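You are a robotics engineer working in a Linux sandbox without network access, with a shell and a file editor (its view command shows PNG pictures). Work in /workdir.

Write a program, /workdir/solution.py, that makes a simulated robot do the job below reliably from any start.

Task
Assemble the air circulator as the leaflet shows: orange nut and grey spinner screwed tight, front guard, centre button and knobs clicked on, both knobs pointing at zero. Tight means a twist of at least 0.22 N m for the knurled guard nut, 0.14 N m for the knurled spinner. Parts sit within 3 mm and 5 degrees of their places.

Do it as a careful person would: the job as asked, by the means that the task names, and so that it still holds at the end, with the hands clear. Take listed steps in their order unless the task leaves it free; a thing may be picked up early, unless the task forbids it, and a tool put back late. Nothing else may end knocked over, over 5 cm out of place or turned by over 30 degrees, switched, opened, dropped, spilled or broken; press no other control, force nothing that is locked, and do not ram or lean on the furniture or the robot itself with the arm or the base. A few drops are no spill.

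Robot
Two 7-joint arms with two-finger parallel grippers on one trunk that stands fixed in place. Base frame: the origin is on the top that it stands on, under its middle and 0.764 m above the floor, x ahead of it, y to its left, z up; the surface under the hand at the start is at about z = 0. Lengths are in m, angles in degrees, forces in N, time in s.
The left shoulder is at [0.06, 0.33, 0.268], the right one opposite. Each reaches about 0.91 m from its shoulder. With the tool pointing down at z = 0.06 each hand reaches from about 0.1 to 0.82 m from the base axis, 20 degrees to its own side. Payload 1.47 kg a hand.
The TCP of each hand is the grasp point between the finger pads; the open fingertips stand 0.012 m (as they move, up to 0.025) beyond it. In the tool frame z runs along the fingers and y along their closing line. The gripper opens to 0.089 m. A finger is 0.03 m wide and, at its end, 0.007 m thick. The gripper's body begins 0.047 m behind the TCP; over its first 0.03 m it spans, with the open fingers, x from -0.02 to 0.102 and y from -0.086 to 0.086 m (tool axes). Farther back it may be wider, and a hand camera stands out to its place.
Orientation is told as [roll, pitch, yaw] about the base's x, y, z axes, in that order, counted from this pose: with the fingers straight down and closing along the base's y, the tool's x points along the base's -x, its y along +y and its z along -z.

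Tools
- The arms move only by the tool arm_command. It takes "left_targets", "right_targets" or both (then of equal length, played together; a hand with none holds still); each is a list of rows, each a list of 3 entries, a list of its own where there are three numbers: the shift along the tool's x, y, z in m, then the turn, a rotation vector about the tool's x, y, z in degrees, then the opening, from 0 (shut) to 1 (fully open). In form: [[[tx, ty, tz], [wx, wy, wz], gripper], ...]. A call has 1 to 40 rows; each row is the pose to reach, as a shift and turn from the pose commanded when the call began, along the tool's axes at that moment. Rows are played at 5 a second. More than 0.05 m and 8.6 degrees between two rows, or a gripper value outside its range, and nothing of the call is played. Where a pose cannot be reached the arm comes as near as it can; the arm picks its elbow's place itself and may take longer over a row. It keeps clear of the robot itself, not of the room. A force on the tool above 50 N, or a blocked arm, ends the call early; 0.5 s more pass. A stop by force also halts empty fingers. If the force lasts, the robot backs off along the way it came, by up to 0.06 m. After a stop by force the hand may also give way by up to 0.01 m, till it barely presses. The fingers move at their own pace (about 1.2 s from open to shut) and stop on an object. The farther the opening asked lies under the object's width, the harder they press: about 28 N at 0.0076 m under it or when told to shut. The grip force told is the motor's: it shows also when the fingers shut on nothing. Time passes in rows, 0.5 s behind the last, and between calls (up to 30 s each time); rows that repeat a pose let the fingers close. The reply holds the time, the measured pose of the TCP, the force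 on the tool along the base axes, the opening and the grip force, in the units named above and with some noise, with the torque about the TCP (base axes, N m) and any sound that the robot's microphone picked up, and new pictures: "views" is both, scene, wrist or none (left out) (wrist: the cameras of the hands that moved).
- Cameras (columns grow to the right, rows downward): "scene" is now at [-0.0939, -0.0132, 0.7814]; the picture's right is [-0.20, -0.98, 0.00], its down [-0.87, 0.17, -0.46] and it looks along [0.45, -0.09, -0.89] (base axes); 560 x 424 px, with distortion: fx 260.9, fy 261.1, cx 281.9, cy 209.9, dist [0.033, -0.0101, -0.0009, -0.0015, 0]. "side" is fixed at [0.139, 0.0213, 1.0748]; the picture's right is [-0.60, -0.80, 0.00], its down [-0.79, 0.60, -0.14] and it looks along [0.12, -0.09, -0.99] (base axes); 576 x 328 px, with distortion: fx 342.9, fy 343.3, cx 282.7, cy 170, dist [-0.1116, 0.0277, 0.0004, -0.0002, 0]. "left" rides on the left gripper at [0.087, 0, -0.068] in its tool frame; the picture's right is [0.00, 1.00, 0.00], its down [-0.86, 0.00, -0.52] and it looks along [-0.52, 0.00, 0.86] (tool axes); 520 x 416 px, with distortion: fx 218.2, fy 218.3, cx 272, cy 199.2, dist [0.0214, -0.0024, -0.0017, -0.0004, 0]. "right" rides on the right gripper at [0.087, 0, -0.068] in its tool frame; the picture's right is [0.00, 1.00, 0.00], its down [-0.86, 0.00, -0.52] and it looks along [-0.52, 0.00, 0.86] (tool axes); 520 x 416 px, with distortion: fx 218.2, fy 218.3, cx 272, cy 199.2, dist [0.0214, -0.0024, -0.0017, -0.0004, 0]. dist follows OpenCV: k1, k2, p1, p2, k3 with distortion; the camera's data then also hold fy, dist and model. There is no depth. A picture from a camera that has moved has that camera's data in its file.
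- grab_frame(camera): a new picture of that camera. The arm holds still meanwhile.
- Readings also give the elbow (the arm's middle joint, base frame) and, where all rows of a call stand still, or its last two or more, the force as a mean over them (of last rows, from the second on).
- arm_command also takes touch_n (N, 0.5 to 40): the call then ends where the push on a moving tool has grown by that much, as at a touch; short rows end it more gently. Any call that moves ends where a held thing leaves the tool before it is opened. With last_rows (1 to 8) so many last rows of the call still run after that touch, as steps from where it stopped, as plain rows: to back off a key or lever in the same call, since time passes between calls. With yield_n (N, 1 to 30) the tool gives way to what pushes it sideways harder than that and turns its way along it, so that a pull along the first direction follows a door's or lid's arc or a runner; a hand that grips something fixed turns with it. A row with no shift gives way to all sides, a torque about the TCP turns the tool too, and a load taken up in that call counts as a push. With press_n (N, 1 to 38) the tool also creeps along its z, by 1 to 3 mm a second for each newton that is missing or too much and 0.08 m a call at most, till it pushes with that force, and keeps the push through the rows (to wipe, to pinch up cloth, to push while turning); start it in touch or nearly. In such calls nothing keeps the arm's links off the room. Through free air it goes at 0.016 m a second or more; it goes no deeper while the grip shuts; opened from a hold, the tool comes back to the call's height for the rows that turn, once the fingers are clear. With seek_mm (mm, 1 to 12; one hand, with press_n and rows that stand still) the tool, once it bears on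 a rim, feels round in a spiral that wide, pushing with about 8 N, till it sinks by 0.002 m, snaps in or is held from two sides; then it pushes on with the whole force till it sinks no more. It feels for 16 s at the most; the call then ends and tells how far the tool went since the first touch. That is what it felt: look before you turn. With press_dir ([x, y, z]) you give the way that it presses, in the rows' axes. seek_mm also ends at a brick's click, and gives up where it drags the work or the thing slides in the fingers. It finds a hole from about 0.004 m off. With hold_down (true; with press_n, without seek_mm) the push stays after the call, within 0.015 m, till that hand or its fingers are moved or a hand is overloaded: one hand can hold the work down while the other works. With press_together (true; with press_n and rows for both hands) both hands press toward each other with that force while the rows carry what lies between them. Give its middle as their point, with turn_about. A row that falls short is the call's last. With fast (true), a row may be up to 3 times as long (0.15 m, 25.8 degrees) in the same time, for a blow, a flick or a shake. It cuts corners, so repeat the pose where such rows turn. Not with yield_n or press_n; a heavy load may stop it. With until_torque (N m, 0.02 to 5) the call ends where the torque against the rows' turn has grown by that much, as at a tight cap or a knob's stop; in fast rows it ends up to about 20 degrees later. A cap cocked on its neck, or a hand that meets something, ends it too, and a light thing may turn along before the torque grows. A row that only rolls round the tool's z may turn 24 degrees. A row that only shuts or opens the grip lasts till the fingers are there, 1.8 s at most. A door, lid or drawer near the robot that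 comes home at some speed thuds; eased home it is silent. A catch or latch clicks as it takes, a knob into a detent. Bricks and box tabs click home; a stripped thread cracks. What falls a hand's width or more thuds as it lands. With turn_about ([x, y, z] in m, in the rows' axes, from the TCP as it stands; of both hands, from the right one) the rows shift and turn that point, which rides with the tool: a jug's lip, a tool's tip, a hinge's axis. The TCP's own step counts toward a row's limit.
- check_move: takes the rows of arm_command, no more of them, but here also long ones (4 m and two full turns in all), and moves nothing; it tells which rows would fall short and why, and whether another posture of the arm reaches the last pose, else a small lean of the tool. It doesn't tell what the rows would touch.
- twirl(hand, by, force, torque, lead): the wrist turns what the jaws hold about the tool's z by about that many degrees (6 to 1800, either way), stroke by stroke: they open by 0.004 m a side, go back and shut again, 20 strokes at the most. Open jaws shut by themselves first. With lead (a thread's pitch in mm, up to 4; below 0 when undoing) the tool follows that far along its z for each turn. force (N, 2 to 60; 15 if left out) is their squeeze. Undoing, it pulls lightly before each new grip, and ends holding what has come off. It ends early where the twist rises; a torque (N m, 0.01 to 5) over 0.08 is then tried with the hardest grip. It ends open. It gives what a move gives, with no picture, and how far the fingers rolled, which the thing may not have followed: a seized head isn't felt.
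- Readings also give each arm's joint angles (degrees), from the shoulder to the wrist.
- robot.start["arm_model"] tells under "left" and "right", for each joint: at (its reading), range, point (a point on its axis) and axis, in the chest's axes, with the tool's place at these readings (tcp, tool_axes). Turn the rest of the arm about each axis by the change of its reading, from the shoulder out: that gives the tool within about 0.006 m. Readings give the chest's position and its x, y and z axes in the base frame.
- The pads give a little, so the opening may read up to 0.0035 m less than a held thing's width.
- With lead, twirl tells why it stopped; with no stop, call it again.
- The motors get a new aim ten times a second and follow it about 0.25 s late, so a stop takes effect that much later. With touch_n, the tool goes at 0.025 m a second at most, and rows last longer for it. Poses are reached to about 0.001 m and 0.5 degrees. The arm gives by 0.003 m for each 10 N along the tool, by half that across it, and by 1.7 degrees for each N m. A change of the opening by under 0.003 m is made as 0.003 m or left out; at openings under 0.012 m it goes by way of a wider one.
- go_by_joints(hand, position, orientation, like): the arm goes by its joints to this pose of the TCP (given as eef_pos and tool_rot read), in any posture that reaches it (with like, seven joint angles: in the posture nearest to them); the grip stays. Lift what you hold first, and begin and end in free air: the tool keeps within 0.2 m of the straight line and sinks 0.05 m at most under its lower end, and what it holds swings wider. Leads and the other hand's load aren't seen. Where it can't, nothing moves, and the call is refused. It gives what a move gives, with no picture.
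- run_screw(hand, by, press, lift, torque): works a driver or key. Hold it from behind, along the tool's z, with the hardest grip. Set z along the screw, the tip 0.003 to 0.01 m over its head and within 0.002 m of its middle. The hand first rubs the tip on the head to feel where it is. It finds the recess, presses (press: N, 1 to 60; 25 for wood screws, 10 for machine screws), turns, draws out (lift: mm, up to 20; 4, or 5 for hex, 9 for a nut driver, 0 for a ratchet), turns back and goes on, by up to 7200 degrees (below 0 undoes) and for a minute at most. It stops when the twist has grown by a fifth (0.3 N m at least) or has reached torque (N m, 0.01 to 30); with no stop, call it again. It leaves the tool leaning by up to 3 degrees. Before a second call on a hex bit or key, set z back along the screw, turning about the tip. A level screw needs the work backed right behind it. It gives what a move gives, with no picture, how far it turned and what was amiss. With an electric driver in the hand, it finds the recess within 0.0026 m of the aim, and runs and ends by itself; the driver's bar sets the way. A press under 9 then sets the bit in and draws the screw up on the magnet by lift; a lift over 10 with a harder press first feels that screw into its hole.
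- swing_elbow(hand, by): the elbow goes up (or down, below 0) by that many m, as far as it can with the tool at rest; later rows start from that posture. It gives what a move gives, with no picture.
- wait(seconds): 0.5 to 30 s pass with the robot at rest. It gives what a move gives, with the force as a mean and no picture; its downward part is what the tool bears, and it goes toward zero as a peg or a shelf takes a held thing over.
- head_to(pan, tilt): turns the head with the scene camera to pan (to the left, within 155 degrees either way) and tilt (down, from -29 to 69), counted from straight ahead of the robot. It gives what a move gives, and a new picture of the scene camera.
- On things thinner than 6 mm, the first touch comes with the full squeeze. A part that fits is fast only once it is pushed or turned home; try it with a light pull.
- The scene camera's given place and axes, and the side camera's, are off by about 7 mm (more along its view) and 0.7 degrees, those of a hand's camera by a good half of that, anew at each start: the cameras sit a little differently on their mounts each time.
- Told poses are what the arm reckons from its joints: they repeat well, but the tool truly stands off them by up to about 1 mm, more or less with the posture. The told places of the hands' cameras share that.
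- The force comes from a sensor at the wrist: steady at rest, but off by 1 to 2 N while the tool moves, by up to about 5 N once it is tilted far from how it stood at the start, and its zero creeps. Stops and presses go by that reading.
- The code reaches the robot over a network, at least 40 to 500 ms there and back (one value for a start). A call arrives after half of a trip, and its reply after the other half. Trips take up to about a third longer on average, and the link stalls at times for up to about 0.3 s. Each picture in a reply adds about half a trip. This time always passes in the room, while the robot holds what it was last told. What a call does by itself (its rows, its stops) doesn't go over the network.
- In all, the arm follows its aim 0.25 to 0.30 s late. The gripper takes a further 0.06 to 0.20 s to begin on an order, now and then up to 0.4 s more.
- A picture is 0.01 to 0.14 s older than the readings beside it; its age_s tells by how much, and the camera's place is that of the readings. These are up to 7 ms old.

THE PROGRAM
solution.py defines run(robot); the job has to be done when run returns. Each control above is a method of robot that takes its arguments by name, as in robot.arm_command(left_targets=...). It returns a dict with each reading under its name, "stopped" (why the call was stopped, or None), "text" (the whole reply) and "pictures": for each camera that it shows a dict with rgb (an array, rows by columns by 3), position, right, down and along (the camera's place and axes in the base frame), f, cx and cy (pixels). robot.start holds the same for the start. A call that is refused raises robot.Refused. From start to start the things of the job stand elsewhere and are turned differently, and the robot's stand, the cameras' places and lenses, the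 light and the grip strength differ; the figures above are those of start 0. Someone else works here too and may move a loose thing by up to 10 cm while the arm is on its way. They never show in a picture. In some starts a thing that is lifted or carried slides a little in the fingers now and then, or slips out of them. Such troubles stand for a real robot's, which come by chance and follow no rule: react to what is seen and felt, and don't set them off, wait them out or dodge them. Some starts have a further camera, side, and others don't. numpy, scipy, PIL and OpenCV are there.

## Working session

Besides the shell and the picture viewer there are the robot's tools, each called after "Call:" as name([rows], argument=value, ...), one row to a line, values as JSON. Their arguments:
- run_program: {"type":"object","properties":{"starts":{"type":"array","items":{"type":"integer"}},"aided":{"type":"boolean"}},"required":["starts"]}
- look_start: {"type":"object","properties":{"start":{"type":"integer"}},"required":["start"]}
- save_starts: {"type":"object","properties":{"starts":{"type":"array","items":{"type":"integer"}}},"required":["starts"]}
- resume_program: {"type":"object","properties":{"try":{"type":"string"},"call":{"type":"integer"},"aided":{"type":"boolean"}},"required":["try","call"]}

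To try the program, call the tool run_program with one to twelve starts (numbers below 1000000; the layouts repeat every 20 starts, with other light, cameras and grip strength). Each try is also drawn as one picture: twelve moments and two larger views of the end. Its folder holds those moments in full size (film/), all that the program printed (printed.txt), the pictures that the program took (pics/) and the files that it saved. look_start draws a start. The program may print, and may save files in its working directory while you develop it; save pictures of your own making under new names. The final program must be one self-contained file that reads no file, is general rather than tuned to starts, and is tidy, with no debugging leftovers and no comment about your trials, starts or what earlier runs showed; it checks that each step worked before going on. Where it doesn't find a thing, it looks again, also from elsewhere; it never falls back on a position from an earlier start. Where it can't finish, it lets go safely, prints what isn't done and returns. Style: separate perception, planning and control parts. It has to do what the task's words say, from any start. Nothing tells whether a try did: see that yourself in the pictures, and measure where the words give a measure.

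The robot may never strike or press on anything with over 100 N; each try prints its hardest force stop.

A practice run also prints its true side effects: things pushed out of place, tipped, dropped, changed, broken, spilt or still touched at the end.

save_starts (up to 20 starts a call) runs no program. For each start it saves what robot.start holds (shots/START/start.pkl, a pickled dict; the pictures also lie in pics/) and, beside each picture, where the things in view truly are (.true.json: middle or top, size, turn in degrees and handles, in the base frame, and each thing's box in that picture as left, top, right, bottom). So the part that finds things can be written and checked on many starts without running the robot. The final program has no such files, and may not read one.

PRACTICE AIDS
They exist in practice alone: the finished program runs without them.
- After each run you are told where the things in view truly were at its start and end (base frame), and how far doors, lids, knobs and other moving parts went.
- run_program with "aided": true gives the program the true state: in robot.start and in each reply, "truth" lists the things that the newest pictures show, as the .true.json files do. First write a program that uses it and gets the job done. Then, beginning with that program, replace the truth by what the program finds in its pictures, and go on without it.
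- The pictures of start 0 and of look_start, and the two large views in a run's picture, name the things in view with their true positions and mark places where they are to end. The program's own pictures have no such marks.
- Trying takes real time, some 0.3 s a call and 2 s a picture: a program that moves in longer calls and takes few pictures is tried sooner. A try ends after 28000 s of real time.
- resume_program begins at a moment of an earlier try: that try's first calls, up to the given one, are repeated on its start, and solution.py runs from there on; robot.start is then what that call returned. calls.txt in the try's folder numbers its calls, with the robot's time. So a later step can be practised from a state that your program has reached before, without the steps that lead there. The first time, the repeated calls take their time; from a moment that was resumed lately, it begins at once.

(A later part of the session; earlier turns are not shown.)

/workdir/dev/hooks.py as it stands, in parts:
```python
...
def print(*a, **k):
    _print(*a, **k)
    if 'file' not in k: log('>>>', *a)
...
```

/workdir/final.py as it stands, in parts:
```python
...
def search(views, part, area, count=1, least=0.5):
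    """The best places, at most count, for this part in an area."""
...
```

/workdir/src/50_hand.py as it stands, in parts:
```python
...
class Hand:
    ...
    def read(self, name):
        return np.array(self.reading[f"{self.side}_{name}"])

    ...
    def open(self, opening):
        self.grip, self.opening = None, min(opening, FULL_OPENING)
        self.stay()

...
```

Call:
resume_program(try="034_start73", call=244, aided=true)

```text
start 73: the program ran to its end; ended at 687 s after 189 calls; force stops 0; side effects: none; picture: runs/035_start73/film.png
truly, at the start (base frame, m): fan motor stand middle [0.362, -0.196, 0.082], turned -93.0 degrees; rear fan guard middle [0.408, 0.081, 0.032], turned -90.0 degrees; fan rotor middle [0.252, -0.031, 0.022], turned -90.0 degrees; knurled guard nut middle [0.343, -0.309, 0.015], turned 95.0 degrees; knurled spinner middle [0.256, -0.317, 0.019], turned -90.0 degrees; front fan guard middle [0.405, -0.463, 0.038], turned -90.0 degrees; centre button middle [0.25, -0.392, 0.017], turned -90.0 degrees; fan control knob middle [0.254, 0.098, 0.018], turned -90.0 degrees; fan control knob middle [0.249, -0.482, 0.018], turned -90.0 degrees; air circulator leaflet middle [0.63, -0.145, 0.133], turned -91.0 degrees; tape measure middle [0.62, -0.425, 0.033], turned -60.0 degrees; spray bottle trigger middle [0.667, -0.766, 0.225], turned to -0.0 degrees (shut 0.0, open 20.0); rubber mallet middle [0.36, -0.7, 0.029], turned 6.0 degrees; air circulator kit board middle [0.341, -0.193, 0.005], turned -90.0 degrees; blue cloth middle [0.5, 0.245, 0.012], its own corners [[0.455, 0.294, 0.003], [0.45, 0.284, 0.009], [0.435, 0.274, 0.009], [0.453, 0.292, 0.021]], 29% lying open
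truly, at the end (base frame, m): fan motor stand middle [0.357, -0.192, 0.082], turned -100.0 degrees; rear fan guard middle [0.395, -0.199, 0.122], turned 67.0 degrees; fan rotor middle [0.252, -0.031, 0.022], turned -90.0 degrees; knurled guard nut middle [0.395, -0.199, 0.111], turned -44.0 degrees; knurled spinner middle [0.311, -0.356, 0.019], turned -121.0 degrees; front fan guard middle [0.404, -0.463, 0.038], turned -90.0 degrees; centre button middle [0.25, -0.392, 0.017], turned -90.0 degrees; fan control knob middle [0.295, -0.15, 0.046], turned -100.0 degrees; fan control knob middle [0.284, -0.211, 0.046], turned -99.0 degrees; air circulator kit board middle [0.341, -0.193, 0.005], turned -90.0 degrees; air circulator leaflet middle [0.63, -0.145, 0.133], turned -91.0 degrees; tape measure middle [0.62, -0.425, 0.033], turned -60.0 degrees; white side panel middle [0.414, 0.761, 0.116], turned -80.0 degrees
truly, parts that move: spray bottle trigger turns from 0 (shut) to 20 (open) degrees: -0 at the start, -0 to -0 on the way, -0 at the end; left tool box catch turns from 0 (shut) to 100 (open) degrees: 0 at the start, 0 to 0 on the way, 0 at the end
, 0.03), (0.02, 0.02), (0.0, 0.01), (0.02, 0.02), (0.0, -0.03), (0.01, -0.02), (0.02, 0.02), (0.02, 0.02), (0.01, 0.02), (0.0, 0.0), (0.02, 0.02), (0.01, 0.01), (0.02, 0.02), (-0.01, 0.0), (0.02, 0.02), (0.01, 0.02), (0.0, 0.0), (0.03, 0.03), (0.0, 0.01)]
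end 564.3 [0.3989, -0.1986, 0.1254] [0.0, 0.1, 1.2] F [0.8, -1.1, 4.2] M [0.1, 0.04, 0.01] g 0.0517 None []
    fan motor stand [0.36, -0.196, 0.082] [0.009, 0.155] yaw -94.0 tilt 0
    rear fan guard [0.397, -0.198, 0.122] [0.099, 0.145] yaw -163.0 tilt 0
    knurled guard nut [0.399, -0.199, 0.111] [0.105, 0.117] yaw 115.0 tilt 0
zero 571.1 [0.399, -0.1987, 0.1247] [0.5, 0.3, 81.1] F [0.3, -1.1, -0.3] M [0.16, 0.04, -0.02] g 0.0712 None []
shut 573.1 [0.3986, -0.1986, 0.1252] [0.5, 0.3, 81.1] F [0.1, -1.5, -0.3] M [0.2, 0.05, 0.01] g 0.0517 None []
press 575.4 [0.3986, -0.1986, 0.1252] [0.4, 0.3, 81.1] F [0.3, -2.1, 4.1] M [0.18, 0.11, -0.01] g 0.0517 None []
[(-0.01, -0.02), (0.01, 0.01), (0.01, 0.01), (0.01, 0.01), (-0.01, -0.01), (0.0, 0.02), (0.05, 0.02), (0.02, 0.02), (0.04, -0.03), (0.05, 0.03), (0.02, 0.02), (0.05, 0.04), (-0.16, -0.02), (-0.05, 0.02), (0.06, 0.02), (-0.07, 0.0), (0.06, 0.06), (0.04, 0.04), (0.06, 0.04), (0.04, 0.04)]
end 622.8 [0.399, -0.1988, 0.1249] [0.0, 0.2, 1.1] F [1.2, -1.0, 5.2] M [0.05, -0.08, 0.04] g 0.0517 None []
    fan motor stand [0.36, -0.195, 0.082] [0.009, 0.155] yaw -97.0 tilt 0
    rear fan guard [0.397, -0.2, 0.122] [0.099, 0.145] yaw 144.0 tilt 0
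    knurled guard nut [0.398, -0.2, 0.111] [0.105, 0.117] yaw 35.0 tilt 0
zero 629.8 [0.3994, -0.1991, 0.1249] [0.0, 0.1, 81.3] F [0.1, -0.8, -0.7] M [0.11, 0.02, -0.02] g 0.0716 None []
shut 631.8 [0.3982, -0.1989, 0.1252] [0.2, 0.1, 81.4] F [-3.4, -0.9, 1.2] M [0.12, -0.03, -0.02] g 0.0504 None []
press 634.1 [0.3981, -0.1989, 0.1252] [0.2, 0.1, 81.3] F [2.8, -0.6, 2.2] M [0.07, 0.08, 0.02] g 0.0504 None []
[(0.02, -0.03), (0.08, -0.01), (-0.05, -0.01), (0.04, 0.01), (-0.1, -0.03), (0.04, 0.03), (0.02, 0.01), (0.06, 0.06), (0.04, 0.03), (0.09, 0.06), (0.08, 0.05), (0.08, 0.06), (0.08, 0.07), (0.09, 0.08), (0.08, 0.06), (0.07, 0.08), (0.09, 0.07), (0.07, 0.05), (0.08, 0.07), (0.09, 0.08)]
end 681.3 [0.3971, -0.2, 0.125] [0.0, -0.1, 1.6] F [0.4, -3.3, 5.5] M [0.25, 0.04, 0.08] g 0.0504 None []
    fan motor stand [0.357, -0.192, 0.082] [0.009, 0.155] yaw -100.0 tilt 0
    rear fan guard [0.395, -0.199, 0.122] [0.099, 0.145] yaw 67.0 tilt 0
    knurled guard nut [0.395, -0.199, 0.111] [0.105, 0.117] yaw -44.0 tilt 0
```

```bash
cd /workdir && cat runs/035_start73/printed.txt | cut -c1-420 | head -50
```

```text
clock: 451.6
left_eef_pos: [0.1231, 0.6832, 0.4195]
left_tool_rot: [0.0, -0.1, -100.0]
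left_contact_force: [0.0, -0.1, 0.0]
left_mean force: [0.06, -0.11, -0.01]
left_moment: [-0.01, -0.01, 0.0]
left_finger_gap: 0.0888
left_finger_force: 0.1
left_joint angles: [-76.8, -20.2, -2.3, 105.5, -0.8, 94.8, 0.9]
left_elbow: [0.0459, 0.28, 0.5609]
right_eef_pos: [0.3989, -0.1989, 0.1251]
right_tool_rot: [-0.3, 0.0, 81.3]
right_contact_force: [0.1, -0.8, -0.3]
right_mean force: [0.12, -0.67, -0.35]
right_moment: [0.13, 0.04, -0.02]
right_finger_gap: 0.0743
right_finger_force: 0.0
right_joint angles: [0.6, -12.2, 20.8, 147.6, 6.0, 43.7, 115.4]
right_elbow: [0.046, -0.3111, 0.5647]
chest position: [-0.0002, 0.0, 0.2679]
chest axes: [[1.0, 0.0, 0.0], [0.0, 1.0, 0.0], [0.0, 0.0, 1.0]]
head pan, tilt: [0.0, 61.9]
fingers rolled: 242.0
strokes: 6
stopped: the twist at the wrist rose to the torque asked for
    fan motor stand [0.361, -0.196, 0.082] [0.009, 0.155] yaw -94.0 tilt 0
    rear fan guard [0.398, -0.198, 0.122] [0.099, 0.145] yaw -108.0 tilt 0
    knurled guard nut [0.399, -0.198, 0.112] [0.106, 0.118] yaw -85.0 tilt 0
zero 453.1 [0.3989, -0.1989, 0.1251] [-0.3, 0.0, 81.3] F [0.1, -0.7, -0.3] M [0.1, 0.03, -0.01] g 0.0743 None []
shut 455.2 [0.3989, -0.1988, 0.1252] [-0.3, 0.0, 81.2] F [0.4, -0.7, 0.0] M [0.1, 0.07, -0.02] g 0.0504 None []
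press 457.5 [0.399, -0.1988, 0.1251] [-0.2, 0.1, 81.2] F [0.1, -1.7, 4.7] M [0.1, 0.0, -0.01] g 0.0504 None []
[(0.01, 0.0), (0.02, -0.02), (0.01, 0.02), (0.02, 0.01), (0.02, -0.01), (0.0, -0.05), (0.02, 0.01), (0.04, 0.02), (0.01, 0.02), (0.03, 0.03), (0.04, 0.01), (0.03, 0.02), (0.05, 0.02), (0.05, 0.03), (0.05, 0.03), (0.07, 0.05), (0.05, 0.04), (0.08, 0.02), (0.07, 0.03), (0.06, 0.03)]
end 504.6 [0.3986, -0.1989, 0.125] [0.0, -0.1, 1.2] F [1.3, -0.4, 5.3] M [0.07, 0.11, 0.03] g 0.05 None []
    fan motor stand [0.36, -0.196, 0.082] [0.009, 0.155] yaw -94.0 tilt 0
    rear fan guard [0.398, -0.199, 0.122] [0.099, 0.145] yaw -163.0 tilt 0
    knurled guard nut [0.399, -0.199, 0.112] [0.106, 0.118] yaw -164.0 tilt 0
zero 512.5 [0.3996, -0.1984, 0.1258] [-0.1, 0.2, 81.1] F [0.4, -0.8, -0.6] M [0.12, 0.06, -0.01] g 0.0712 None []
shut 514.7 [0.3991, -0.1982, 0.1259] [0.1, 0.2, 81.1] F [0.0, -0.7, -0.1] M [0.1, 0.07, -0.02] g 0.0517 None []
press 517.1 [0.3991, -0.1982, 0.1259] [0.1, 0.2, 81.2] F [-0.8, 0.4, 6.1] M [0.1, 0.16, -0.04] g 0.0517 None []
[(0.01, 0.02), (0.01, 0.03), (0.02, 0.02), (0.0, 0.01), (0.02, 0.02), (0.0, -0.03), (0.01, -0.02), (0.02, 0.02), (0.02, 0.02), (0.01, 0.02), (0.0, 0.0), (0.02, 0.02), (0.01, 0.01), (0.02, 0.02), (-0.01, 0.0), (0.02, 0.02), (0.01, 0.02), (0.0, 0.0), (0.03, 0.03), (0.0, 0.01)]
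end 564.3 [0.3989, -0.1986, 0.1254] [0.0, 0.1, 1.2] F [0.8, -1.1, 4.2] M [0.1, 0.04, 0.01] g 0.0517 None []
    fan motor stand [0.36, -0.196, 0.082] [0.009, 0.155] yaw -94.0 tilt 0
    rear fan guard [0.397, -0.198, 0.122] [0.099, 0.145] yaw -163.0 tilt 0
    knurled guard nut [0.399, -0.199, 0.111] [0.105, 0.117] yaw 115.0 tilt 0
zero 571.1 [0.399, -0.1987, 0.1247] [0.5, 0.3, 81.1] F [0.3, -1.1, -0.3] M [0.16, 0.04, -0.02] g 0.0712 None []
shut 573.1 [0.3986, -0.1986, 0.1252] [0.5, 0.3, 81.1] F [0.1, -1.5, -0.3] M [0.2, 0.05, 0.01] g 0.0517 None []
press 575.4 [0.3986, -0.1986, 0.1252] [0.4, 0.3, 81.1] F [0.3, -2.1, 4.1] M [0.18, 0.11, -0.01] g 0.0517 None []
[(-0.01, -0.02), (0.01, 0.01), (0.01, 0.01), (0.01, 0.01), (-0.01, -0.01), (0.0, 0.02), (0.05, 0.02), (0.02, 0.02), (0.04, -0.03), (0.05, 0.03), (0.02, 0.02), (0.05, 0.04), (-0.16, -0.02), (-0.05, 0.02), (0.06, 0.02), (-0.07, 0.0), (0.06, 0.06), (0.04, 0.04), (0.06, 0.04), (0.04, 0.04)]
end 622.8 [0.399, -0.1988, 0.1249] [0.0, 0.2, 1.1] F [1.2, -1.0, 5.2] M [0.05, -0.08, 0.04] g 0.0517 None []
    fan motor stand [0.36, -0.195, 0.082] [0.009, 0.155] yaw -97.0 tilt 0
```

Call:
resume_program(try="034_start60", call=388, aided=true)

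```text
start 60: the program ran to its end; ended at 892 s after 189 calls; force stops 0; side effects: none; picture: runs/036_start60/film.png
truly, at the start (base frame, m): fan motor stand middle [0.272, -0.108, 0.082], turned -90.0 degrees; rear fan guard middle [0.361, 0.167, 0.032], turned -90.0 degrees; fan rotor middle [0.205, 0.054, 0.022], turned -90.0 degrees; knurled guard nut middle [0.305, -0.233, 0.015], turned -90.0 degrees; knurled spinner middle [0.21, -0.232, 0.019], turned -90.0 degrees; front fan guard middle [0.359, -0.378, 0.038], turned -90.0 degrees; centre button middle [0.204, -0.307, 0.017], turned -90.0 degrees; fan control knob middle [0.206, 0.183, 0.018], turned -90.0 degrees; fan control knob middle [0.204, -0.397, 0.018], turned -90.0 degrees; air circulator leaflet middle [0.593, -0.021, 0.133], turned -91.0 degrees; rubber mallet middle [0.31, -0.6, 0.029], turned 6.0 degrees; spray bottle trigger middle [0.617, -0.666, 0.225], turned to -0.0 degrees (shut 0.0, open 20.0); right tool box catch middle [0.288, -0.777, 0.132], turned to 0.0 degrees (shut 0.0, open 100.0); air circulator kit board middle [0.295, -0.108, 0.005], turned -90.0 degrees; left tool box catch middle [0.512, -0.777, 0.132], turned to 0.0 degrees (shut 0.0, open 100.0); tape measure middle [0.57, -0.325, 0.033], turned -60.0 degrees
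truly, at the end (base frame, m): fan motor stand middle [0.27, -0.11, 0.082], turned -89.0 degrees; rear fan guard middle [0.307, -0.11, 0.122], turned 167.0 degrees; fan rotor middle [0.205, 0.054, 0.022], turned -90.0 degrees; knurled guard nut middle [0.308, -0.109, 0.111], turned 149.0 degrees; knurled spinner middle [0.38, -0.236, 0.019], turned -10.0 degrees; front fan guard middle [0.359, -0.378, 0.038], turned -90.0 degrees; centre button middle [0.205, -0.307, 0.017], turned -90.0 degrees; fan control knob middle [0.201, -0.142, 0.046], turned -90.0 degrees; fan control knob middle [0.201, -0.08, 0.046], turned -91.0 degrees; air circulator kit board middle [0.295, -0.108, 0.005], turned -90.0 degrees; air circulator leaflet middle [0.593, -0.021, 0.133], turned -91.0 degrees; tape measure middle [0.57, -0.325, 0.033], turned -60.0 degrees; white side panel middle [0.402, 0.607, 0.107], turned -77.0 degrees; white side panel middle [0.364, 0.861, 0.116], turned -80.0 degrees
truly, parts that move: spray bottle trigger turns from 0 (shut) to 20 (open) degrees: -0 at the start, -0 to -0 on the way, -0 at the end; right tool box catch turns from 0 (shut) to 100 (open) degrees: 0 at the start, 0 to 0 on the way, 0 at the end; left tool box catch turns from 0 (shut) to 100 (open) degrees: 0 at the start, 0 to 0 on the way, 0 at the end; tool box lid turns from 0 (shut) to 105 (open) degrees: -0 at the start, -0 to -0 on the way, -0 at the end
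, 0.01), (0.02, 0.01), (0.01, -0.03), (0.02, 0.01), (0.01, 0.0), (0.02, 0.02), (0.03, 0.02), (0.01, 0.01), (0.01, 0.01), (0.02, 0.02), (0.01, 0.01), (0.02, -0.01), (0.02, 0.02), (0.02, 0.02), (0.02, 0.02), (0.02, 0.02)]
end 777.6 [0.3077, -0.1091, 0.1304] [-0.3, -0.6, 135.2] F [-0.7, -0.8, 6.1] M [0.17, 0.05, 0.02] g 0.0517 None []
    fan motor stand [0.269, -0.11, 0.082] [0.009, 0.155] yaw -89.0 tilt 0
    rear fan guard [0.307, -0.11, 0.122] [0.099, 0.145] yaw 167.0 tilt 0
    knurled guard nut [0.308, -0.109, 0.112] [0.106, 0.118] yaw -52.0 tilt 0
zero 783.9 [0.3075, -0.1092, 0.1295] [-0.6, 0.3, -144.6] F [0.8, -0.1, -0.4] M [0.01, 0.12, -0.01] g 0.0715 None []
shut 786.0 [0.3076, -0.1093, 0.1296] [-0.5, 0.3, -144.6] F [0.6, -0.1, 0.0] M [-0.01, 0.09, -0.02] g 0.0519 None []
press 788.2 [0.3076, -0.1094, 0.1297] [-0.6, 0.5, -144.7] F [0.4, -0.3, 5.5] M [0.03, 0.23, -0.02] g 0.0519 None []
[(0.02, -0.01), (-0.04, -0.05), (0.01, -0.04), (0.02, 0.02), (0.02, -0.01), (-0.03, -0.03), (0.02, 0.03), (0.02, 0.03), (0.02, -0.02), (0.02, -0.03), (0.02, -0.01), (0.01, 0.02), (0.02, -0.03), (0.0, -0.02), (0.02, 0.0), (0.01, 0.0), (0.02, 0.01), (0.02, -0.02), (0.02, 0.03), (-0.02, -0.02)]
end 832.1 [0.3077, -0.1092, 0.1296] [0.1, -0.5, 135.2] F [0.7, 0.9, 5.5] M [-0.18, 0.25, -0.02] g 0.0519 None []
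    fan motor stand [0.269, -0.11, 0.082] [0.009, 0.155] yaw -89.0 tilt 0
    rear fan guard [0.307, -0.11, 0.122] [0.099, 0.145] yaw 167.0 tilt 0
    knurled guard nut [0.308, -0.109, 0.111] [0.105, 0.117] yaw -131.0 tilt 0
zero 838.4 [0.3077, -0.1096, 0.1289] [-0.3, -0.5, -144.9] F [0.6, 0.1, -0.5] M [-0.03, 0.1, -0.01] g 0.0708 None []
shut 840.4 [0.3077, -0.1096, 0.1289] [-0.4, -0.5, -144.9] F [0.4, 0.3, -0.3] M [-0.03, 0.1, -0.04] g 0.0504 None []
press 842.7 [0.3076, -0.1097, 0.1289] [-0.5, -0.4, -144.9] F [0.3, 0.2, 5.0] M [0.0, 0.2, -0.03] g 0.0504 None []
[(0.03, 0.01), (0.0, 0.0), (-0.01, -0.01), (0.02, 0.01), (0.01, -0.01), (0.0, 0.01), (0.01, -0.05), (-0.01, -0.05), (0.02, -0.02), (0.0, 0.0), (0.02, 0.03), (0.02, 0.02), (0.02, -0.02), (0.04, 0.03), (0.03, 0.03), (0.03, 0.02), (0.02, 0.01), (0.02, 0.02), (0.04, 0.01), (0.03, 0.0)]
end 886.7 [0.3075, -0.1088, 0.1284] [-0.2, -0.8, 135.5] F [-0.5, 2.5, 4.6] M [0.1, 0.04, 0.0] g 0.0504 None []
    fan motor stand [0.27, -0.11, 0.082] [0.009, 0.155] yaw -89.0 tilt 0
    rear fan guard [0.307, -0.11, 0.122] [0.099, 0.145] yaw 167.0 tilt 0
    knurled guard nut [0.308, -0.109, 0.111] [0.105, 0.117] yaw 149.0 tilt 0
```

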